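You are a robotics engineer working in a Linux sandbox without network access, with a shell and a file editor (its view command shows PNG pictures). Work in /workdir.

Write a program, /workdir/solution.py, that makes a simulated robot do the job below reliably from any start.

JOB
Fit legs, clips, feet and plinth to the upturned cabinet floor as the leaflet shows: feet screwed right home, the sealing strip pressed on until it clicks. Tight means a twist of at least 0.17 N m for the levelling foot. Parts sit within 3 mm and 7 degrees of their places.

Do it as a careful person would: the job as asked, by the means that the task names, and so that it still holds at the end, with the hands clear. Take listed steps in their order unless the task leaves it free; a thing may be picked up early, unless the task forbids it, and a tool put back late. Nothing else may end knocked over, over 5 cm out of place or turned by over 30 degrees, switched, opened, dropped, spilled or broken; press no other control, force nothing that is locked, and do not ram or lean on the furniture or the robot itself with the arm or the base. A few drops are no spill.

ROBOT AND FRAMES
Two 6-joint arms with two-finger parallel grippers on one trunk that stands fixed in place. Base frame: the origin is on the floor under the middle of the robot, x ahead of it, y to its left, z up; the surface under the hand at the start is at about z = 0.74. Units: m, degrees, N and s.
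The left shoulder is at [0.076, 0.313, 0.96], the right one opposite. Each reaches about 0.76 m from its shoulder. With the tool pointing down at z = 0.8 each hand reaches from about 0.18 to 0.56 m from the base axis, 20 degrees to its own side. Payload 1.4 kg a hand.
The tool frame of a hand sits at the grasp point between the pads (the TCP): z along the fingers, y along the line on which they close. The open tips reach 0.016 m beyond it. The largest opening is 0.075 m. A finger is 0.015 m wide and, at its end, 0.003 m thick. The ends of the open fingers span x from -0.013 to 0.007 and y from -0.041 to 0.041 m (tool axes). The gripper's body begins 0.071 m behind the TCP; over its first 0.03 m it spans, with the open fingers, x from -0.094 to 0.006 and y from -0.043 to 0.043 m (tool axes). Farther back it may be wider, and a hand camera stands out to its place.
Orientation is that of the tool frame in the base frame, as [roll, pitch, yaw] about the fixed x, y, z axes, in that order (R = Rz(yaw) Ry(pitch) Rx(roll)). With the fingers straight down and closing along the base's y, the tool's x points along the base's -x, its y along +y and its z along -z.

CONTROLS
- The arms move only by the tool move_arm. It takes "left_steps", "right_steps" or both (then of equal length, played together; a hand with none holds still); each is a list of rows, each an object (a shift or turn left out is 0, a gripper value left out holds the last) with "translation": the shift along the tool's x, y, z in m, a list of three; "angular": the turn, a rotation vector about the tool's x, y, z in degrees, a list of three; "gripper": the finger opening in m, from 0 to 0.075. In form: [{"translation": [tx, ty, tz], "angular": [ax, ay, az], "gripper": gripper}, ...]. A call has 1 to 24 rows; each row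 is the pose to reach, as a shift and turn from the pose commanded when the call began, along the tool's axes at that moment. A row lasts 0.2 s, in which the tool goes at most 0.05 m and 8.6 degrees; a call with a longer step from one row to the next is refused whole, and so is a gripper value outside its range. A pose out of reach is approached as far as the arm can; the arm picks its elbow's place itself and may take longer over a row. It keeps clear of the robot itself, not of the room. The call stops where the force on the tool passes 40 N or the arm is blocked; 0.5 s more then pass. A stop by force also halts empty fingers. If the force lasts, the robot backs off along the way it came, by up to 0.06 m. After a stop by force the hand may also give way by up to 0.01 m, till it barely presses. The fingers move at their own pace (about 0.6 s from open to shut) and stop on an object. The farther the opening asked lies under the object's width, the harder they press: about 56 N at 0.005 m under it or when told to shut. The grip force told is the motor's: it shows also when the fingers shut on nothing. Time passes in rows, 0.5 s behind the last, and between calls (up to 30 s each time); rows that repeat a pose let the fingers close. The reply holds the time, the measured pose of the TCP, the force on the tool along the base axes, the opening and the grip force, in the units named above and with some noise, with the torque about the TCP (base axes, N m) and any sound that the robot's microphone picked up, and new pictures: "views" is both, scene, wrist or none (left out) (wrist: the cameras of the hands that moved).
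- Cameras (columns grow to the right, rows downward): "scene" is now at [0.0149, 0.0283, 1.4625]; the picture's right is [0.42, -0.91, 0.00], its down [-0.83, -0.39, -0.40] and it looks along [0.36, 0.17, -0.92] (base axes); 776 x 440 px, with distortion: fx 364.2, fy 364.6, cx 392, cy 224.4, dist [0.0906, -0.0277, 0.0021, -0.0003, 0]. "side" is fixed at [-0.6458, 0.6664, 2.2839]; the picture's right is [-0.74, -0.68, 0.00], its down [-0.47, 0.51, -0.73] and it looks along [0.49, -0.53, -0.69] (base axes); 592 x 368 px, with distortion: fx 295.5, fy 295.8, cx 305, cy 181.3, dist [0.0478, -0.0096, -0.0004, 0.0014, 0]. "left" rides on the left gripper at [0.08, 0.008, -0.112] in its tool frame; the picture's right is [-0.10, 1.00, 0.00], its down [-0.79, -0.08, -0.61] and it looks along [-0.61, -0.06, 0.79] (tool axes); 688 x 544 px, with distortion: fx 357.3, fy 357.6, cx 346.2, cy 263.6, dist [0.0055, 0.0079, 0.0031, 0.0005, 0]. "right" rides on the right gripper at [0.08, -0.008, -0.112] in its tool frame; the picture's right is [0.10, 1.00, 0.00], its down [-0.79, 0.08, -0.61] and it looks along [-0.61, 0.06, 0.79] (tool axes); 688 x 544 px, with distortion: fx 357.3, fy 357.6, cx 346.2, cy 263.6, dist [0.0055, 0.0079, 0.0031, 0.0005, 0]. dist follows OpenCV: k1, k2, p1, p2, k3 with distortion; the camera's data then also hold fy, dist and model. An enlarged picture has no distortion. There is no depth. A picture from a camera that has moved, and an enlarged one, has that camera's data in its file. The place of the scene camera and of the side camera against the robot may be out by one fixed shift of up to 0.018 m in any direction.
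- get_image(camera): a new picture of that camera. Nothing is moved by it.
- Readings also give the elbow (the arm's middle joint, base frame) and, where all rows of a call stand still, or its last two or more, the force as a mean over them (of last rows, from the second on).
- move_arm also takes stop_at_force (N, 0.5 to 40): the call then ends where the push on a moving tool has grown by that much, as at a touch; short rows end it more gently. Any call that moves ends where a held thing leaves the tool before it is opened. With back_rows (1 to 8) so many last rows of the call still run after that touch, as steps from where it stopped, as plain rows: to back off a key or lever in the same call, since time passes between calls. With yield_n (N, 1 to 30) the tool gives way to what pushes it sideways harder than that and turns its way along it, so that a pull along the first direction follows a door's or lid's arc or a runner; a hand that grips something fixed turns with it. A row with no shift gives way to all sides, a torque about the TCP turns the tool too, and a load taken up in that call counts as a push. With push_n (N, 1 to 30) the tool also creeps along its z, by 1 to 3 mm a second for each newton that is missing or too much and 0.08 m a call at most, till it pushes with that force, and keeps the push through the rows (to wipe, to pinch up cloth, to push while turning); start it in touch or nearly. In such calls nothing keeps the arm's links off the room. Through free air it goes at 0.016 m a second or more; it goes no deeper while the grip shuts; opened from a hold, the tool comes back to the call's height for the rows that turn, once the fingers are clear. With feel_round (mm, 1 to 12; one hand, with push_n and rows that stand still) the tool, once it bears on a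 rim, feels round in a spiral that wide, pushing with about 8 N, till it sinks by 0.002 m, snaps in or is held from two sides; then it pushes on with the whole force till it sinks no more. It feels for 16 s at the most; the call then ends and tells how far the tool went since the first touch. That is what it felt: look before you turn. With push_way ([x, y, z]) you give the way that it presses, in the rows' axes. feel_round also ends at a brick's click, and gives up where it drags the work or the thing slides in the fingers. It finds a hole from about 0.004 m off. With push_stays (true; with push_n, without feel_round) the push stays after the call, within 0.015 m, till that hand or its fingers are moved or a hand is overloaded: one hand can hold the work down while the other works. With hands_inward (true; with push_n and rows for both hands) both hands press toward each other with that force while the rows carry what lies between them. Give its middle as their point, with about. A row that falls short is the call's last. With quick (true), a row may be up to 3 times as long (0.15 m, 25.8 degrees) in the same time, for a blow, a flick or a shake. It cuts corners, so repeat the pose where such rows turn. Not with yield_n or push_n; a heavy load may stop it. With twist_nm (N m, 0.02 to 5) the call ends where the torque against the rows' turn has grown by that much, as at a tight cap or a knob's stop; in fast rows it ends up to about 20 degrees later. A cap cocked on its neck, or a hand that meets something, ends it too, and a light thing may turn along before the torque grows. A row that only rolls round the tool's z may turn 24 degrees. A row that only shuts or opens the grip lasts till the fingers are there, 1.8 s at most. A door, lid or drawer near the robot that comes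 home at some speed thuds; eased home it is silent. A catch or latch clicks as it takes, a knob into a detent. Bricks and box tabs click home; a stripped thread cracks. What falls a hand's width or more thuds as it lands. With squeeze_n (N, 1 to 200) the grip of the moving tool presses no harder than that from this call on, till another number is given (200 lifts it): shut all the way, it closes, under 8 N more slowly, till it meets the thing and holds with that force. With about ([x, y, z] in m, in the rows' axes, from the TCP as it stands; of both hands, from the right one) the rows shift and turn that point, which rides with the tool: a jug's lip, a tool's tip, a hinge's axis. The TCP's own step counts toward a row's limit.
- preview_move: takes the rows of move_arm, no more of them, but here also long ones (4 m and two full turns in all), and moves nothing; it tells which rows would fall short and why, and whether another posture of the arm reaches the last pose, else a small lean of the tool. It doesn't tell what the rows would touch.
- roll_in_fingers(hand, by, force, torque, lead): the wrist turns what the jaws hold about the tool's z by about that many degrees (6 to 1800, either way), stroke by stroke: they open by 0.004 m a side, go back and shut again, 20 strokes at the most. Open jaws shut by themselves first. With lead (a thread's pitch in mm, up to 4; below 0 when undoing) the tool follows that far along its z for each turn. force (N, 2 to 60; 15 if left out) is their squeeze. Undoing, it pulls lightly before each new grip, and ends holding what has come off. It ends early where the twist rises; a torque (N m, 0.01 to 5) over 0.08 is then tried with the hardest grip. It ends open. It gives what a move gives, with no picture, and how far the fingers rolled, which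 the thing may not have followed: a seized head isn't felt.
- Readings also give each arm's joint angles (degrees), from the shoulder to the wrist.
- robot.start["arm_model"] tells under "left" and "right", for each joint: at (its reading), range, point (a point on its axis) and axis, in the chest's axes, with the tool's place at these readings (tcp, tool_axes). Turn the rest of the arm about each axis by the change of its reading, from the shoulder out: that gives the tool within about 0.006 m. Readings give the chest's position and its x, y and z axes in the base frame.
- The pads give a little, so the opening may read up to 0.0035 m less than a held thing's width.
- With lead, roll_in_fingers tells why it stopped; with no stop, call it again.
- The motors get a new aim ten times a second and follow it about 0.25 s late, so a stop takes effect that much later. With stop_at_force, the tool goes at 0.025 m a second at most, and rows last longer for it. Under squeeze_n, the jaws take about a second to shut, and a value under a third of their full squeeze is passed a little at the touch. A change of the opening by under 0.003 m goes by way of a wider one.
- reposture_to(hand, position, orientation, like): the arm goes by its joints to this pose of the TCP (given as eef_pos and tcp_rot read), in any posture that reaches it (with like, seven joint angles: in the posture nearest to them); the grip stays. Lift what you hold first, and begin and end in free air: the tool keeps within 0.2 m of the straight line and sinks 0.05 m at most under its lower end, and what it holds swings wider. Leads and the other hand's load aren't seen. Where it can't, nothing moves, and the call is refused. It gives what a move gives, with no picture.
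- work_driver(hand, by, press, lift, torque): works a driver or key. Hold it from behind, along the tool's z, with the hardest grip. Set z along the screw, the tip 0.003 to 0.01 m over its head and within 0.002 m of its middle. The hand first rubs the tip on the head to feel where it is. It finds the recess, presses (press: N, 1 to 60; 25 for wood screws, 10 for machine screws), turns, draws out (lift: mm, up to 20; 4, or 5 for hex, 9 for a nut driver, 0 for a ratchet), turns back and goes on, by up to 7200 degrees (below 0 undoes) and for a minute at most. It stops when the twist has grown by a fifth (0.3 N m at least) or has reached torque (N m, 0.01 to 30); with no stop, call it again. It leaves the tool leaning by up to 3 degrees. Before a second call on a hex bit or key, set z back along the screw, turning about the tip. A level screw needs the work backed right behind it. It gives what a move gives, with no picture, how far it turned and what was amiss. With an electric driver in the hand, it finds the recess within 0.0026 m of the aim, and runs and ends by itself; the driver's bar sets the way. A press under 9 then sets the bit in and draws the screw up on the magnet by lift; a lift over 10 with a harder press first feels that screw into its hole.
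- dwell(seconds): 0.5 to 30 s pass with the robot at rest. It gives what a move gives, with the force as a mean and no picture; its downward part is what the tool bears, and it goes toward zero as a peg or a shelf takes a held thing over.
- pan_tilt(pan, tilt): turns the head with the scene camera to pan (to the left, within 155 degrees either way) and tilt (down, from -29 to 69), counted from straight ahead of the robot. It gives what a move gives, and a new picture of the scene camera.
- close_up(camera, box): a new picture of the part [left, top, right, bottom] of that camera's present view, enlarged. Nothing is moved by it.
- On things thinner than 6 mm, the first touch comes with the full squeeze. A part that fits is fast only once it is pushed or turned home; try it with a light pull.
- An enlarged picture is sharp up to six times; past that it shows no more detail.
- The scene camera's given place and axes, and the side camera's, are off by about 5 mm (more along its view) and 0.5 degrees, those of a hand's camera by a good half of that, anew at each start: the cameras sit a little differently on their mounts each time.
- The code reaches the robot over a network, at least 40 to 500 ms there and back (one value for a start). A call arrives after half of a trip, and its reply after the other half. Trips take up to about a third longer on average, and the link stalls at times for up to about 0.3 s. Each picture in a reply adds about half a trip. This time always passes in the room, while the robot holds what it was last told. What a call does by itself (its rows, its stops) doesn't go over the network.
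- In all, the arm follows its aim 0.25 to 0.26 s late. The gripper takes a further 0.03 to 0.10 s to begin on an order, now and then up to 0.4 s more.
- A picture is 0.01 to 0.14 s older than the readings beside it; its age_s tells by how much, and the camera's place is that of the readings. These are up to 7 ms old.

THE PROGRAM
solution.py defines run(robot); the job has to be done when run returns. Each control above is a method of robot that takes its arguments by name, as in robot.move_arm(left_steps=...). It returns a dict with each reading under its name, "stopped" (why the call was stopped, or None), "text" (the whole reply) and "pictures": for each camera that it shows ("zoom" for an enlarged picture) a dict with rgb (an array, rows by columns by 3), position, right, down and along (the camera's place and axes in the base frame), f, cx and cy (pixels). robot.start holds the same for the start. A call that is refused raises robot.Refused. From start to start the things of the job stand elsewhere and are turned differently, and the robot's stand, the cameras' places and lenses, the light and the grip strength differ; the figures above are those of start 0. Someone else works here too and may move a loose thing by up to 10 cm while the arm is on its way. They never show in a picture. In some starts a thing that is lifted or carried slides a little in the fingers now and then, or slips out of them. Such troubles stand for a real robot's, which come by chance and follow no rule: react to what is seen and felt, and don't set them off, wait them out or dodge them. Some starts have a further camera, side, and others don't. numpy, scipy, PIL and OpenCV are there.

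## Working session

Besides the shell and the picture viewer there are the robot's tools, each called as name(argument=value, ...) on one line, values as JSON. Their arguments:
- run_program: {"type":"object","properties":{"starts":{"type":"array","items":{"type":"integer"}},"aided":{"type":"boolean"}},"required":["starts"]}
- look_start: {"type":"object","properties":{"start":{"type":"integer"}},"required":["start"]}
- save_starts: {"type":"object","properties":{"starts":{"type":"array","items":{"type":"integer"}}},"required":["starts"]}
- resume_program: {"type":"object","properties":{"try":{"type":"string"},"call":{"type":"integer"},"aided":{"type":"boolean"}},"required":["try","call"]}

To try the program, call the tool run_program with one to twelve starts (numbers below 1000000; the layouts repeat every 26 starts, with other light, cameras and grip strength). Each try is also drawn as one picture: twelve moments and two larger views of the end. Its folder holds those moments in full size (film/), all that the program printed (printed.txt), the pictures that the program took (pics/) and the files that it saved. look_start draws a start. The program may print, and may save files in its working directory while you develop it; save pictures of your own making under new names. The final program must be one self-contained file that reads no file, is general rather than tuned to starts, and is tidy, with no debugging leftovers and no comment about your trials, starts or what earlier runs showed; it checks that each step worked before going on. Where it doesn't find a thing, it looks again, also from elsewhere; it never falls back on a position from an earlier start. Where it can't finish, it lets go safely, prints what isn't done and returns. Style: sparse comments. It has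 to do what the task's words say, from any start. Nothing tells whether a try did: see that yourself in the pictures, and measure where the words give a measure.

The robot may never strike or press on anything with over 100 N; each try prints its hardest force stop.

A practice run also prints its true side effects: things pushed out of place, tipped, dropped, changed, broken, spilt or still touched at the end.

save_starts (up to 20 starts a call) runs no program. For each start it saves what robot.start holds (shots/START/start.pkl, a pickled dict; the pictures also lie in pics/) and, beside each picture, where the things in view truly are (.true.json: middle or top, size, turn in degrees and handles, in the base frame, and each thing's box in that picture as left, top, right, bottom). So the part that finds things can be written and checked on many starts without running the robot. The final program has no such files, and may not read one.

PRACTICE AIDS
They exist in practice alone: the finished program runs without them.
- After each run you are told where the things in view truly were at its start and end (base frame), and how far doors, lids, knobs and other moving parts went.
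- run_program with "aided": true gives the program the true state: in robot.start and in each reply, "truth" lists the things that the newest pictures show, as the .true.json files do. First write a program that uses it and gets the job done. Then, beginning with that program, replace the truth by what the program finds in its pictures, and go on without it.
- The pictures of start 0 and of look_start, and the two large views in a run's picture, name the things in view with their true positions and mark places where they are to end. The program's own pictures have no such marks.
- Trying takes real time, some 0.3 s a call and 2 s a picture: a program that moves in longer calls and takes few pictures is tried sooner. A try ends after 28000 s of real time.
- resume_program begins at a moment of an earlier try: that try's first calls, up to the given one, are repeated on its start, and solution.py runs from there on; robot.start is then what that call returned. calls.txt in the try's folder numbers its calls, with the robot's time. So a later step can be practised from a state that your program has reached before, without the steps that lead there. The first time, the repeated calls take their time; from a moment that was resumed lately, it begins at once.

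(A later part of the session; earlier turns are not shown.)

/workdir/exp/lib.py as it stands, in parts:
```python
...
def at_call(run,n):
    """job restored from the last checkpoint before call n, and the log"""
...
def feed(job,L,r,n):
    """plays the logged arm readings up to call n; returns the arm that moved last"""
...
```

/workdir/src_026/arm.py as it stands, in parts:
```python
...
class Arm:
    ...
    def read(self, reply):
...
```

View /workdir/out/a.png

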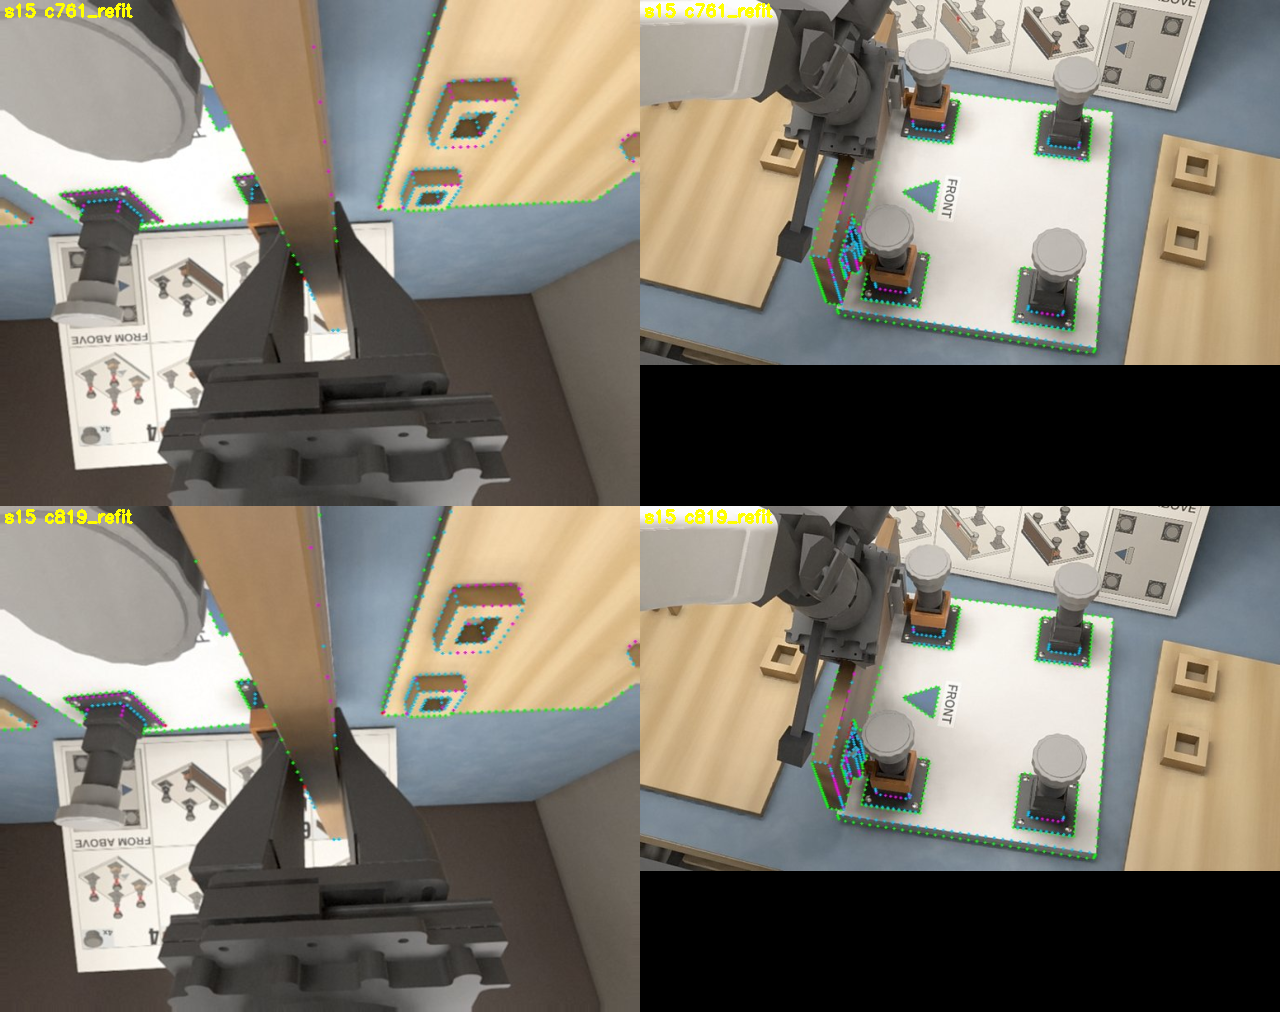

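```bash
cd /workdir && cat > exp/lag.py <<'E'
exec(open('/workdir/exp/lib.py').read())
run,a,b=sys.argv[1],int(sys.argv[2]),int(sys.argv[3])
job,L,r=at_call(run,a)
while r.n<b:
    arm=feed(job,L,r,r.n+1)
    if arm is not None and r.n>=a: print(r.n,'g',np.degrees(arm.g).round(1),'lag',np.degrees(arm.sent-arm.g).round(2),'F',arm.force,'M',arm.moment)
E
python3 exp/lag.py 026_start15 755 771; python3 exp/lag.py 026_start15 861 873;  python3 exp/lag.py 026_start4 720 728
```

```text
755 g [-12.    1.8 124.5  25.8  -8.7 -15.6] lag [-0.91  0.17  0.16 -2.31 -0.41 -0.19] F [ 0.  -0.3 -1.8] M [0.   0.13 0.05]
756 g [-12.    1.8 124.5  25.6  -8.6 -15.5] lag [-0.95  0.19  0.1  -2.12 -0.55 -0.34] F [-0.1  0.9 -2.6] M [-0.02  0.1   0.01]
758 g [-12.    2.2 124.6  25.6  -8.4 -15.5] lag [-0.76  0.24  0.   -2.4  -0.22 -0.26] F [-1.7  0.7 -2.9] M [-0.01  0.11 -0.02]
759 g [-14.6   4.3 124.7  23.8  -9.2 -18.2] lag [-0.45  0.07  0.57 -2.93 -1.2  -0.82] F [ 0.5  0.6 -2.5] M [ 0.04  0.09 -0.03]
760 g [-16.7   5.4 124.1  23.7 -10.4 -20.2] lag [-0.54  0.08 -0.13 -1.57 -0.98 -0.71] F [-1.4  0.4 -2.5] M [-0.03  0.06 -0.04]
762 g [-17.2   5.4 124.1  23.6 -11.  -20.6] lag [-0.25  0.08  0.08 -2.66 -0.32 -0.39] F [ 0.   0.7 -2.4] M [0.02 0.13 0.02]
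763 g [-17.2   6.2 123.9  22.8 -11.5 -20.8] lag [-0.34  0.36 -0.4  -2.41  0.11 -0.26] F [-0.9  1.5 -2.8] M [0.03 0.03 0.14]
764 g [-17.4   6.7 123.9  22.5 -11.7 -20.8] lag [-0.47  0.29 -0.12 -2.58  0.34 -0.23] F [-1.5  2.1 -1.9] M [0.05 0.08 0.14]
765 g [-17.8   6.9 124.   22.4 -12.2 -20.9] lag [-0.46  0.38  0.08 -2.95  0.82 -0.09] F [-0.3  2.3  0.2] M [0.06 0.25 0.15]
766 g [-18.1   6.2 123.6  23.2 -12.4 -20.9] lag [-0.38 -0.01 -0.65 -1.29  1.06 -0.06] F [ 0.4  1.9 -4.4] M [0.09 0.08 0.17]
767 g [-18.1   6.6 123.7  23.1 -12.4 -20.9] lag [-0.46  0.17 -0.14 -2.71  1.04 -0.11] F [-1.4  3.3 -3.4] M [0.12 0.04 0.21]
768 g [-18.1   6.9 123.7  23.  -12.5 -21. ] lag [-0.43  0.08  0.13 -3.04  1.11 -0.05] F [-0.4  2.  -1.5] M [0.15 0.11 0.19]
769 g [-18.1   7.1 123.7  22.8 -12.6 -21. ] lag [-0.44  0.11  0.35 -3.31  1.2  -0.05] F [-0.4  3.1  1.7] M [0.06 0.34 0.15]
770 g [-18.1   8.2 125.1  19.  -13.2 -20.8] lag [-0.48  0.43  0.56 -2.56  1.82 -0.25] F [-1.8  3.1 10.2] M [0.01 0.29 0.12]
771 g [-18.3   8.4 126.2  16.8 -13.9 -20.5] lag [-0.32  1.62  0.79 -3.13  2.48 -0.53] F [-7.7  3.  23.5] M [-0.02  0.09  0.05]
861 g [ -7.6  33.4  81.8  64.4   0.3 -12.9] lag [-0.09  0.31 -0.37  0.18  0.18  0.32] F [-1.6  0.2 -3.5] M [-0.01  0.01  0.  ]
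863 g [ -7.8  33.5  81.2  65.    0.3 -13.3] lag [-0.1   0.3  -0.44  0.99  0.13 -0.72] F [-2.7  0.4 -3.4] M [-0.03 -0.02 -0.01]
864 g [ -9.3  34.7  81.6  63.3   0.3 -15. ] lag [-0.25  0.34  0.03 -0.03  0.15 -0.67] F [ 0.1  0.9 -2.5] M [0.04 0.02 0.  ]
865 g [-10.7  35.4  81.   63.6   0.4 -16.3] lag [-0.49  0.47 -0.57  0.88  0.13 -1.01] F [-0.7 -0.9 -3. ] M [ 0.   -0.01  0.03]
867 g [-10.8  35.2  81.3  63.9   0.4 -16.1] lag [-0.27 -0.05 -0.39  0.49  0.48  0.27] F [ 1.1 -0.3 -2.8] M [-0.01 -0.04  0.04]
868 g [-11.2  35.4  80.7  63.2   0.4 -16. ] lag [-0.14 -0.02  0.1  -0.18  0.47  0.17] F [-0.3  0.  -3.6] M [-0.01  0.02  0.03]
869 g [-11.2  35.5  81.7  62.6   0.5 -16. ] lag [-0.15  0.36 -0.11  0.06  0.46  0.13] F [-1.6  0.3 -2.7] M [0. 0. 0.]
870 g [-11.3  35.6  82.1  62.2   0.4 -16.1] lag [-0.1   0.23 -0.09  0.02  0.52  0.18] F [ 1.2 -0.2 -2.1] M [ 0.03  0.02 -0.03]
871 g [-11.3  36.2  83.6  59.9   0.5 -16.1] lag [-0.07  0.19  0.12 -0.12  0.46  0.2 ] F [-0.6  0.3 -2.4] M [-0.01 -0.03  0.01]
872 g [-11.3  36.9  85.2  57.7   0.5 -16. ] lag [-0.03  0.25 -0.04 -0.01  0.46  0.14] F [-0.3  1.1 -2.4] M [0.03 0.   0.01]
873 g [-11.3  37.7  86.   56.3   0.4 -16.1] lag [-0.07  0.38  0.49 -0.89  0.5   0.21] F [1.6 0.1 6.7] M [0.07 0.17 0.06]
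720 g [ -19.7    3.2  124.8   55.9   -1.  -110.6] lag [ 0.26  0.34 -0.33 -0.7   0.89  0.67] F [-1.9  0.1 -4.4] M [0.03 0.04 0.02]
722 g [ -20.     3.7  124.4   55.9   -1.6 -111.3] lag [ 0.16  0.13 -0.04 -0.65  0.39 -0.35] F [-0.7  0.8 -4.1] M [ 0.03 -0.02 -0.02]
723 g [ -20.1    3.8  124.8   55.5   -1.7 -111.4] lag [ 0.01  0.23 -0.02 -0.73  0.45 -0.32] F [-0.4  0.4 -2.5] M [0.04 0.02 0.  ]
724 g [ -20.5    4.3  124.8   55.1   -1.8 -111.4] lag [ 0.2   0.12  0.02 -0.82  0.54 -0.3 ] F [ 0.9  0.3 -3.3] M [ 0.07  0.06 -0.04]
725 g [ -20.5    4.5  124.8   54.8   -1.8 -111.4] lag [ 0.15  0.11  0.2  -1.01  0.58 -0.28] F [-0.4  0.1 -2.8] M [ 0.01  0.03 -0.02]
726 g [ -20.6    6.   126.5   51.6   -1.8 -111.4] lag [ 0.2   0.04  0.19 -0.87  0.58 -0.29] F [-0.7  0.1 -3. ] M [ 0.06  0.04 -0.03]
727 g [ -20.6    7.1  128.2   48.8   -1.8 -111.6] lag [ 0.2   0.22 -0.12 -0.74  0.57 -0.19] F [ 1.3 -0.1 -2. ] M [ 0.05  0.   -0.02]
728 g [ -20.7    8.2  129.1   46.7   -1.2 -111.7] lag [ 0.3   0.65  0.47 -1.64 -0.04 -0.13] F [-0.3  3.2 16. ] M [ 0.1  -0.07  0.  ]
```

```bash
cd /workdir && cat src/plan.py; grep -n "def level" -A6 src/geo.py; grep -n "class Frame" -A42 src/geo.py
```

```text
# ---------------------------------------------------------------- grasps and paths

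def hand_probe():
    """Points on the hand: place (mm), the finger they ride on, how far open, and the room they need (mm)."""
    rows = []
    heights, *outline = np.array(FINGER[::-1]).T
    for z in (14.7, 7, -3, -15, -28, -42, -49, -55, -69):
        a, b, thick = (np.interp(z, heights, part) for part in outline)
        for x, side in itertools.product(np.linspace(a, b, int((b - a) / (7 - z / 8)) + 2), (-1, 1)):
            need = max(0, -z / 10)
            rows += [(x, 0, z, side, 0, need), (x, side * thick, z, side, 1, need)]
    for x, y in itertools.product(np.linspace(-94, 8, 6), np.linspace(-1, 1, 5)):
        rows += [(x, 45 * y, -69, 0, 0, 8), (x, 62 * y, -102, 0, 0, 10)]
    for z, t in itertools.product((-125, -160, -195), np.arange(6) * math.pi / 3):
        rows.append((-44 + 36 * math.cos(t), 36 * math.sin(t), z, 0, 0, 12))
    rows += [(x, y, z, 0, 0, 8) for x, y, z in itertools.product((64, 98), (-22, 0, 22), (-96, -130))]
    rows += [(x, 0, -118, 0, 0, 10) for x in (20, 42)]
    return np.array(rows, float)


PROBE = hand_probe()
NEED = PROBE[:, 5] * MM
PLAY_ROOM = 0.012
TIP = np.array([0, 0, 0.0147])


def hand_points(width, opening, probe=PROBE):
    """The probe's points in the tool's frame, for fingers that sweep between two widths."""
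    width, opening = np.asarray(width)[..., None], np.asarray(opening)[..., None]
    return probe[:, :3] * MM + (probe[:, 3] * np.where(probe[:, 4], opening, width) / 2)[..., None] * [0, 1, 0]


@functools.lru_cache(None)
def surface(shape, step=0.012):
    """Points along the edges of a shape, and across it."""
    points = np.concatenate([shape.lines[:, :3], shape.corners, shape.centres])
    return points[np.unique((points / step).round(), axis=0, return_index=True)[1]]


def fewest(costs, count):
    order = np.argsort(costs)[:count]
    return order[np.isfinite(costs[order])]


class Grasps:
    """Ways to hold a part: the tool's pose in the part's frame, the width between the pads, and a cost.
    The hand, so far open, may start askew of that pose; the part then turns to it as the fingers shut."""

    def __init__(self, poses, widths, costs, starts, openings):
        self.poses, self.widths, self.costs, self.starts, self.openings = poses, widths, costs, starts, openings

    def __getitem__(self, index):
        return Grasps(*(values[index] for values in vars(self).values()))

    def __add__(self, other):
        return Grasps(*map(np.concatenate, zip(vars(self).values(), vars(other).values())))

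    def dearer(self, costs):
        return Grasps(self.poses, self.widths, self.costs + costs, self.starts, self.openings)

    def best(self, count, chance=0):
        return self[fewest(self.costs + chance * DICE.random(len(self.costs)), count)]

    def play(self, shape):
        """The room between the open fingers and the part; 0 where the hand, open or shut, would be in its way."""
        solids = Solids([Frame(np.eye(4), None, shape)])
        shut, wide = (solids.distance(carried(poses, hand_points(widths, widths)).reshape(-1, 3), 0.01).reshape(-1, len(PROBE))
                      for poses, widths in ((self.poses, self.widths + 0.002), (self.starts, self.openings)))
        return wide.min(1).clip(0) * (shut > np.where(PROBE[:, 3], 0, 0.004)).all(1)


def grasp_table(rows, rolls=0):
    """Grasps from rows of: a spot between the pads, the hand's turn and tilt, the TCP's depth short of it, width, cost."""
    rows = np.array(rows, float)
    turn, tilt, depth, width, cost = rows.T[3:]
    poses = np.tile(np.eye(4), (len(rows), 1, 1))
    poses[:, :3, :3] = Rotation.from_euler('yzx', np.column_stack([180 - tilt, turn, rolls + 0 * turn]), degrees=True).as_matrix()
    poses[:, :3, 3] = (rows[:, :3] - depth[:, None] * poses[:, :3, 2]) * MM
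    return Grasps(poses, width * MM, cost, poses.copy(), width * MM + PLAY_ROOM)


@functools.lru_cache(None)
def usual_grasps(shape):
    every, turns, tilts = itertools.product, range(0, 360, 15), range(-180, 180, 15)

    def slant(tilt):
        return (math.sin(math.radians(tilt)) / 0.8) ** 2

    if shape is LEG:
        rows = [(0, 0, 66, turn, tilt, depth, 27.8, depth / 12 + (tilt / 70) ** 2)
                for turn, tilt, depth in every(turns, tilts, (1, 8)) if abs(tilt) <= (135 if depth > 1 else 60)]
    elif shape is CLIP:
        rows = [(0, -5.65 * ends, z, turn, tilt, 7, 40 + 11.3 * ends, ends + abs(z - 10) / 5 + slant(tilt))
                for (turn, ends), tilt, z in every(((0, 1), (90, 0), (180, 1), (270, 0)), range(-180, 180, 10), (3, 6, 8, 10, 12, 14, 17))]
    elif shape is FOOT:
        rows = [(0, 0, z, turn, tilt, depth, 49, (min(abs(tilt), 90) / 70) ** 2 + (z - 24) / 2)
                for turn, tilt, (z, depth) in every(turns, tilts, ((24, 3), (26, 8))) if z == 24 or abs(tilt) < 90]
        rows += [(0, 0, 10, turn, tilt, 8, 36.1, 1) for turn, tilt in every(turns, tilts) if abs(tilt) >= 135]
    elif shape is PLINTH:
        rows = [(x, -8, z, turn, tilt, 0, 16, (x / 50) ** 2 + slant(tilt))
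                for turn, tilt, x, z in every((0, 180), tilts, range(-135, 136, 15), (14, 86)) if (abs(tilt) <= 90) == (z > 50)]
    else:
        rows = [(x, 0, z, turn, tilt, 9, 22.6, (x / 70) ** 2 + abs(z - 7) / 4 + slant(tilt))
                for turn, tilt, x, z in every((0, 180), tilts, range(-100, 101, 25), (5, 7, 9))]
    grasps = grasp_table(rows)
    return grasps[grasps.play(shape) > 0]


@functools.lru_cache(None)
def alike(shape):
    """Which usual grasp each one becomes when the part is turned to where it looks the same."""
    poses = usual_grasps(shape).poses
    tree = KDTree(poses.reshape(-1, 16))
    return np.array([tree.query((same @ poses).reshape(-1, 16))[1] for same in SAME[shape]])


# Where else a part can be pinched: a box of spots, the hand's turns and roll, the width, whether a square's, the skew.
ROUND = range(0, 360, 2)
PINCHES = {
    LEG: [((0, 0, 50), (0, 0, 78), ROUND, 0, 27.8, 0, 5), ((0, 0, 85), (0, 0, 91), ROUND, 0, 21.7, 0, 4),
          ((0, 0, 24), (0, 0, 40), ROUND, 0, 30, 1, 5), ((0, 0, 6), (0, 0, 13), ROUND, 0, 22.1, 1, 5)],
    CLIP: [((0, -12, 7), (0, 12, 13), (90, 270), 0, 40, 0, 9), ((-3, -5.65, 7), (3, -5.65, 13), (0, 180), 0, 51.3, 0, 7)],
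    FOOT: [((0, 0, 23), (0, 0, 25), ROUND, 0, 49, 0, 5), ((0, 0, 6), (0, 0, 13), ROUND, 0, 36.1, 0, 5)],
    PLINTH: [((-140, -8, z - 6), (140, -8, z + 6), (0, 180), 0, 16, 0, 2) for z in (16, 84)]
    + [((x, 5, 22), (x, 7, 52), (90, 270), 0, 29.2, 0, 3) for x in (-105, 105)],
    STRIP: [((-120, 0, 6), (120, 0, 8), (0, 180), 0, 22.6, 0, 3), ((-120, 0, 7), (120, 0, 7), (0, 180), 90, 14, 0, 3)]}


def odd_grasps(part, terrain, seed):
    """Many more grasps, for a part that is hard to get at: those from above whose fingertips are free."""
    dice, rows, skews, count = np.random.default_rng(seed), [], [], 120000 // len(PINCHES[part.shape])
    for low, high, turns, _, width, square, skew in PINCHES[part.shape]:
        spots, turn, depth = dice.uniform(low, high, (count, 3)), dice.choice(turns, count), dice.uniform(0, 16, count)
        lever = np.linalg.norm(spots * MM - part.shape.middle, axis=1) / part.shape.radius
        skews.append(dice.normal(0, skew, (count, 3)) * [1, 0, 1])
        cornered = square * abs(np.sin(np.radians(2 * turn)))
        cost = 3 + (depth / 10) ** 4 + 6 * lever ** 2 + 6 * cornered ** 2 + (skews[-1] ** 2).sum(1) / skew ** 2 / 3
        rows.append(np.column_stack([spots, turn, dice.uniform(-180, 180, count), depth, width * np.sqrt(1 + cornered), cost]))
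    grasps = grasp_table(np.concatenate(rows), np.repeat([pinch[3] for pinch in PINCHES[part.shape]], count))
    grasps.starts[:, :3, :3] = grasps.poses[:, :3, :3] @ Rotation.from_rotvec(np.concatenate(skews), True).as_matrix()
    grasps.starts[:, :3, 3] += 0.008 * (grasps.poses - grasps.starts)[:, :3, 2]
    grasps.openings = grasps.widths + dice.uniform(0.005, 0.02, len(grasps.widths))
    grasps = grasps[grasps.starts[:, :3, 2] @ part.pose[2, :3] < 0]
    tips = carried(part.pose @ grasps.starts, hand_points(grasps.widths, grasps.openings, PROBE[PROBE[:, 2] > 14]))
    return grasps[(terrain.height(tips) < tips[..., 2]).all(1)]


class Terrain:
    """The height of all that stands on the table, also widened by each of several margins."""

    CELL, CORNER, SIZE = 0.002, np.array([-0.2, -0.75]), np.array([560, 880])
    MARGINS = np.array([0, 1, 2, 3, 5, 7, 10, 14]) * CELL

    def __init__(self, bodies, overhead):
        self.overhead = Solids(overhead)
        height = np.full(self.SIZE, TABLE_Z, np.float32)
        for body in bodies:
            T = body.pose
            for planes, (_, corners) in zip(body.shape.planes @ inv(T), body.shape.solids):
                cells = self.cells(apply(T, corners))
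                (x0, y0), (x1, y1) = cells.min(0), cells.max(0) + 1
                x, y = (self.CORNER[i] + self.CELL * np.arange(a, b) for i, (a, b) in enumerate(((x0, x1), (y0, y1))))
                top, bottom = 9.0, -9.0
                for a, b, c, d in planes[planes[:, :3].any(1)]:
                    level = (0.0004 - d - a * x[:, None] - b * y) / (c if abs(c) > 1e-6 else 1e-6)
                    top, bottom = (top, np.maximum(bottom, level)) if c < -1e-6 else (np.minimum(top, level), bottom)
                np.maximum(height[x0:x1, y0:y1], np.where(top > bottom, top, 0), out=height[x0:x1, y0:y1])
        layers = [height]
        for step in range(1, 15):
            height = cv2.dilate(height, cv2.getStructuringElement(cv2.MORPH_RECT if step % 2 else cv2.MORPH_CROSS, (3, 3)))
            if np.isclose(self.MARGINS, step * self.CELL).any():
                layers.append(height)
        self.layers = np.stack(layers, -1)

    def cells(self, points):
        return np.clip(np.rint((points[..., :2] - self.CORNER) / self.CELL).astype(int), 0, self.SIZE - 1)

    def height(self, points, layer=0):
        cells = self.cells(points)
        return self.layers[cells[..., 0], cells[..., 1], layer]

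    def room(self, points, need):
        """The least level room round each set of points beyond what they need; below 0 where they touch."""
        free = (self.height(points, slice(None)) < (points[..., 2] - need - 0.0015)[..., None]).sum(-1)
        return np.minimum((np.append(-0.004, self.MARGINS)[free] - need).min(-1), self.headroom(points))

    def headroom(self, points):
        """The least room that each set of points keeps from the walls and the robot itself."""
        return self.overhead.distance(points.reshape(-1, 3), 0.06).reshape(points.shape[:-1]).min(-1, initial=1) - 0.022


def way_out(poses):
    """The direction in which the open hand leaves a grasp: upward between the pads' planes, or backward."""
    closing = poses[..., :3, 1]
    up = UP - closing * closing[..., 2:]
    return unit(np.where(abs(closing[..., 2:]) < 0.5, up, -poses[..., :3, 2]))


def pose_costs(arm, poses, widths, openings, terrain, rise):
    """How awkward each tool pose is for the arm; infinite where it is out of reach or touches something."""
    out = way_out(poses)
    raised = poses.copy()
    raised[:, :3, 3] += rise * out
    g, room = arm.roughly(poses)
    room = np.minimum(room, arm.roughly(raised)[1] + 2)
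    gazing_off = np.clip(poses[:, 2, :3] @ [-0.61, 0, 0.79] + 0.6, 0, 0.6)
    costs = np.where(room > 3, 12 / np.maximum(room, 3) + (g[:, 4] / 1.2) ** 2 + 6 * gazing_off, np.inf)
    some = np.flatnonzero(room > 3)
    for chunk in np.array_split(some, len(some) // 400 + 1):
        points = carried(poses[chunk], hand_points(widths[chunk], openings[chunk]))
        free = np.minimum(terrain.room(points, NEED), terrain.room(arm.wrist(g[chunk]), 0.012))
        slanted = np.flatnonzero((out[chunk, 2] < 0.98) & (free >= 0))
        for share in (0.4, 1.0):
            moved = points[slanted] + share * rise * out[chunk][slanted, None]
            free[slanted] = np.minimum(free[slanted], terrain.room(moved, NEED))
        costs[chunk] += np.where(free >= 0, 0.008 / np.maximum(free, 0.0007), np.inf)
    return costs


def find_path(arm, goal, terrain, load=None, opening=OPEN):
    """Joint goals that lead to the goal clear of the terrain, and how deep the best way still cuts in."""
    points, start = hand_points(opening, opening)[::2], arm.goal
    berth = np.full(len(arm.wrist(start)) + len(points), 0.035)
    if load is not None:
        points = np.concatenate([points, held := apply(load.local, surface(load.shape))])
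        berth = np.append(berth, 0.03 + 0.17 * np.linalg.norm(held, axis=1))

    def cut(path):
        steps = np.concatenate([np.linspace(a, b, int(abs(b - a).max() / 0.05) + 2) for a, b in zip(path, path[1:])])
        poses, _, joints = chain(arm.hand, steps + arm.errors[ZERO])
        spots = np.concatenate([arm.wrist(steps), carried(arm.base @ poses, points)], 1)
        links = np.concatenate([joints[:, 2:5], (joints[:, 2:3] + joints[:, 3:4]) / 2], 1) - 0.04 * UP
        depth = np.maximum((terrain.height(spots, 4) + 0.01 - spots[..., 2]).max(1),
                           (terrain.height(links, 7) - links[..., 2]).max(1))
        close = np.maximum((terrain.height(spots, 7) + berth - spots[..., 2]).max(1), 0)
        headroom = np.minimum(terrain.headroom(spots), terrain.headroom(links[:, 1:3] + 0.04 * UP) - 0.03)
        depth = np.max([depth, 0.01 - headroom, 0.092 - np.linalg.norm(joints[:, 4, :2] - joints[:, 0, :2], axis=1)], 0)
        hard = np.maximum((terrain.height(spots, 1) - spots[..., 2]).max(1), -headroom - 0.01).clip(0)
        return (300 * np.clip(depth, 0, 0.03).sum() + 30 * np.minimum(close, 0.05).sum() + 20 * (hard > 0).sum()
                + np.maximum(spots[..., 2].min(1) - 0.92, 0).sum() * (load is not None)), hard.max()

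    def raised(g, rise, back):
        T = chain(arm.hand, g)[0]
        higher, room = inverse(arm.hand, shifted(T, rise * UP - back * unit((T[:3, 3] - root(arm.hand)) * [1, 1, 0])))
        return higher if room > 1 else g - [0, 2.2 * rise, 0, 0, 0, 0]

    paths = [[start, goal]]
    for rise, back in ((0.04, 0), (0.08, 0), (0.08, 0.06), (0.14, 0.03), (0.2, 0.08), (0.03, -0.05)):
        first, last = raised(start, rise, back), raised(goal, rise, back)
        paths += [[start, first, goal], [start, last, goal], [start, first, last, goal],
                  [start, raised((start + goal) / 2, rise, back), goal],
                  [start, first, raised((start + goal) / 2, rise + 0.04, back + 0.03), last, goal]]

    def length(path):
        return np.linalg.norm(np.diff(path, axis=0) * [1.5, 1.5, 1.5, 0.7, 0.7, 0.5], axis=1).sum()

    def detour(path):
        i = DICE.integers(1, len(path))
        via = path[i - 1] + DICE.random() * (path[i] - path[i - 1]) + DICE.normal(0, 0.4 * DICE.random(), 6)
        return path[:i] + [np.clip(via, LOW + 0.03, HIGH - 0.03)] + path[i + (i < len(path) - 1 and DICE.random() < 0.5):]

    least, depth, best = np.inf, 0, None
    for _ in range(15):
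        for path in sorted(paths, key=length):
            if length(path) < least:
                cost, deep = cut(path)
                if length(path) + cost < least:
                    least, depth, best = length(path) + cost, deep, path
        if depth <= 0:
            break
        paths = [detour(best) for _ in range(40)]
    return best[1:], depth


def viewpoints(arm, points, worth, distance, terrain, solids, clear=0.03):
    """The tool poses from which the hand's camera sees the most worth of these points, each with its score."""
    count = 4000
    aims = points[DICE.choice(len(points), count, p=worth / worth.sum())]
    back = unit(UP + DICE.normal(size=(count, 3)) * [0.45, 0.45, 0])
    right = unit(np.cross(DICE.normal(size=(count, 3)), back))
    cameras = np.tile(np.eye(4), (count, 1, 1))
    cameras[:, :3, :3] = np.stack([right, np.cross(right, back), -back], -1) @ rx(-19)
    cameras[:, :3, 3] = aims + back * distance * DICE.uniform(0.85, 1.2, (count, 1))
    g, room = arm.roughly(cameras @ arm.tool.local)
    good = np.flatnonzero(room > 8)
    spots = np.concatenate([arm.wrist(g[good]), carried(cameras[good] @ arm.tool.local, hand_points(OPEN, OPEN)[::2])], 1)
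    good = good[(terrain.room(spots, clear) > -clear + 0.02) & (terrain.headroom(spots) > 0.02)]
    if not len(good):
        return []
    q = carried(np.linalg.inv(cameras[good]), points)
    u, v = q[..., 0] / np.maximum(q[..., 2], 0.01), q[..., 1] / np.maximum(q[..., 2], 0.01)
    seen = (abs(u) < 0.85) & (abs(v) < 0.62) & (v < -0.2 + 2 * np.maximum(abs(u) - 0.3, 0))
    sharp = np.minimum(distance / np.linalg.norm(q, axis=-1), 1) ** 2
    fresh = np.minimum(np.linalg.norm(cameras[good, :3, 3] - arm.camera.pose[:3, 3], axis=1) / 0.12, 1)
    scores = (seen * sharp) @ worth * fresh / (1 + 0.1 * np.linalg.norm(g[good] - arm.goal, axis=1))
    options = []
    for i in np.argsort(-scores)[:60]:
        sight = points - cameras[good[i], :3, 3]
        open_view = seen[i] & (solids.cast(cameras[good[i], :3, 3], unit(sight))[0] > np.linalg.norm(sight, axis=1) - 0.01)
        options.append((scores[i] * (open_view @ worth) / (seen[i] @ worth + 1e-9), cameras[good[i]] @ arm.tool.local))
    return sorted(options, key=lambda option: -option[0])
```

```bash
cd /workdir && sed -n 1,116p src/geo.py | grep -v '^$' | sed -n 1,95p; grep -n "class Frame" -A40 src/*.py | cut -d- -f3- | head -50; tail -12 src/parts.py; grep -n "LOOKALIKES =" -A4 src/*.py;  grep -n "^SAME" -A3 src/*.py
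```

```text
import contextlib
import functools
import itertools
import math
import cv2
import numpy as np
from scipy.spatial import ConvexHull, KDTree
from scipy.spatial.distance import cdist
from scipy.spatial.transform import Rotation
cv2.setNumThreads(1)
MM = 0.001
UP = np.array([0.0, 0.0, 1.0])
# ---------------------------------------------------------------- geometry
def unit(v):
    v = np.asarray(v, float)
    return v / (np.linalg.norm(v, axis=-1, keepdims=True) + 1e-12)
def rot(vector):
    return cv2.Rodrigues(np.array(vector, float))[0]
def rot_vector(R):
    return Rotation.from_matrix(R).as_rotvec()
def rx(degrees):
    return rot([math.radians(degrees), 0, 0])
def ry(degrees):
    return rot([0, math.radians(degrees), 0])
def rz(degrees):
    return rot([0, 0, math.radians(degrees)])
def pose(R=None, p=(0, 0, 0)):
    T = np.eye(4)
    if R is not None:
        T[:3, :3] = R
    T[:3, 3] = p
    return T
def at(x=0.0, y=0.0, z=0.0):
    return pose(None, (x * MM, y * MM, z * MM))
def inv(T):
    return pose(T[:3, :3].T, -T[:3, :3].T @ T[:3, 3])
def apply(T, points):
    return np.asarray(points) @ T[:3, :3].T + T[:3, 3]
def carried(poses, points):
    return points @ np.swapaxes(poses[..., :3, :3], -1, -2) + poses[..., None, :3, 3]
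def shifted(T, shift):
    return pose(T[:3, :3], T[:3, 3] + shift)
def twist(A, B):
    """Turn and shift from pose A to pose B, in A's axes."""
    D = inv(A) @ B
    return np.concatenate([rot_vector(D[:3, :3]), D[:3, 3]])
def twisted(T, step):
    return T @ pose(rot(step[:3]), step[3:])
def gap(A, B):
    """Distance (m) and angle (degrees) between two poses."""
    step = twist(A, B)
    return float(np.linalg.norm(step[3:])), math.degrees(np.linalg.norm(step[:3]))
def blend(A, B, share):
    return twisted(A, share * twist(A, B))
def angle(a, b):
    return math.degrees(math.acos(np.clip(unit(a) @ unit(b), -1, 1)))
def heading(v):
    return math.degrees(math.atan2(v[1], v[0]))
def align(a, b):
    """The least turn that takes direction a to direction b."""
    return rot(unit(np.cross(a, b)) * math.radians(angle(a, b)))
def weights(turn, shift):
    """Information matrix for spreads in degrees and mm, one or three of each."""
    spread = np.concatenate([np.radians(np.broadcast_to(turn, 3)), np.broadcast_to(shift, 3) * MM])
    return np.diag(spread ** -2.0)
def spreads(turn, shift, T=np.eye(4)):
    """Covariance, in the axes of pose T, of a turn and a shift with these spreads along the outer axes."""
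    R = T[:3, :3].T
    carry = np.block([[R, np.zeros((3, 3))], [R @ np.cross(np.eye(3), T[:3, 3]).T, R]])
    return carry @ np.linalg.inv(weights(turn, shift)) @ carry.T
src/shape.py:98:class Frame:
    """A pose that rides on its parent; a fit pulls it toward its prior by its weight."""

    def __init__(self, local, parent=None, shape=None):
        self.local, self.parent, self.shape = local, parent, shape
        self.spread = spreads(10, 20)
        self.expect()

    @property
    def pose(self):
        return self.local if self.parent is None else self.parent.pose @ self.local

    @property
    def middle(self):
        return apply(self.pose, self.shape.middle)

    def put(self, T, parent=None):
        self.parent = parent
        self.local = T if parent is None else inv(parent.pose) @ T

    def expect(self, spread=None):
        self.spread = self.spread if spread is None else spread
        self.prior, self.weight = self.local, np.linalg.inv(self.spread)

    def rides(self, other):
        return self is other or (self.parent is not None and self.parent.rides(other))


class Solids:
    """The solids of some bodies as they stand now, for rays and distances."""

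    def __init__(self, bodies):
        planes, centres = [], []
        for body in bodies:
            T = body.pose
            planes.append(body.shape.planes @ inv(T))
            centres.append(apply(T, body.shape.centres))
        self.planes, self.centres = np.concatenate(planes), np.concatenate(centres)
        self.radii = np.concatenate([b.shape.radii for b in bodies])
        self.materials = np.concatenate([b.shape.materials for b in bodies] + [[UNKNOWN]])
        self.owner = np.concatenate([[i] * len(b.shape.radii) for i, b in enumerate(bodies)] + [[-1]])
    for block in blocks:
        s.block(material, *block)
    return s.done()


FLOOR, LEG, CLIP, FOOT, PLINTH, STRIP = (floor_shape(), leg_shape(), clip_shape(), foot_shape(),
                                         plinth_shape(), strip_shape())
LEAFLET, LEAFLET_STAND = leaflet_shape(WHITE), leaflet_shape(UNKNOWN)
HAND = block_shape(ROBOT, ((-94, 8), (-62, 62), (-110, -67)), ((-76, -12), (-32, 32), (-200, -110)))
SLAB = block_shape(ROBOT, ((-150, 144), (-420, 420), (810, 842)), *(((0, 120), (y, y + 120), (842, 1010)) for y in (-360, 240)))
SLAB_SHADE = block_shape(ROBOT, ((-150, 176), (-445, 445), (810, 860)))
NAME = {PLINTH: 'plinth', STRIP: 'sealing strip', LEG: 'leg', FOOT: 'foot', CLIP: 'clip'}
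src/find.py:77:LOOKALIKES = {
src/find.py-78-    LEG: [rz(30), rz(60), rx(180), rx(180) @ rz(45)],
src/find.py-79-    FOOT: [rx(180)],
src/find.py-80-    CLIP: [rz(90), rz(180), rz(270)],
src/find.py-81-    PLINTH: [ry(180), rz(180), rx(180)],
src/find.py:68:SAME = {LEG: [pose(rz(turn)) for turn in range(0, 360, 90)], FOOT: [pose(rz(turn)) for turn in range(0, 360, 15)],
src/find.py-69-        CLIP: [at(), at(z=20) @ pose(ry(180))], PLINTH: [at()], STRIP: [at(), pose(rz(180))], LEAFLET: [at()]}
src/find.py-70-RESTS = {
src/find.py-71-    LEG: families(18, 90, I3, rx(180)) + families(15, 360, ry(94), ry(76), ry(104)) + families(45, 360, ry(20)),
```

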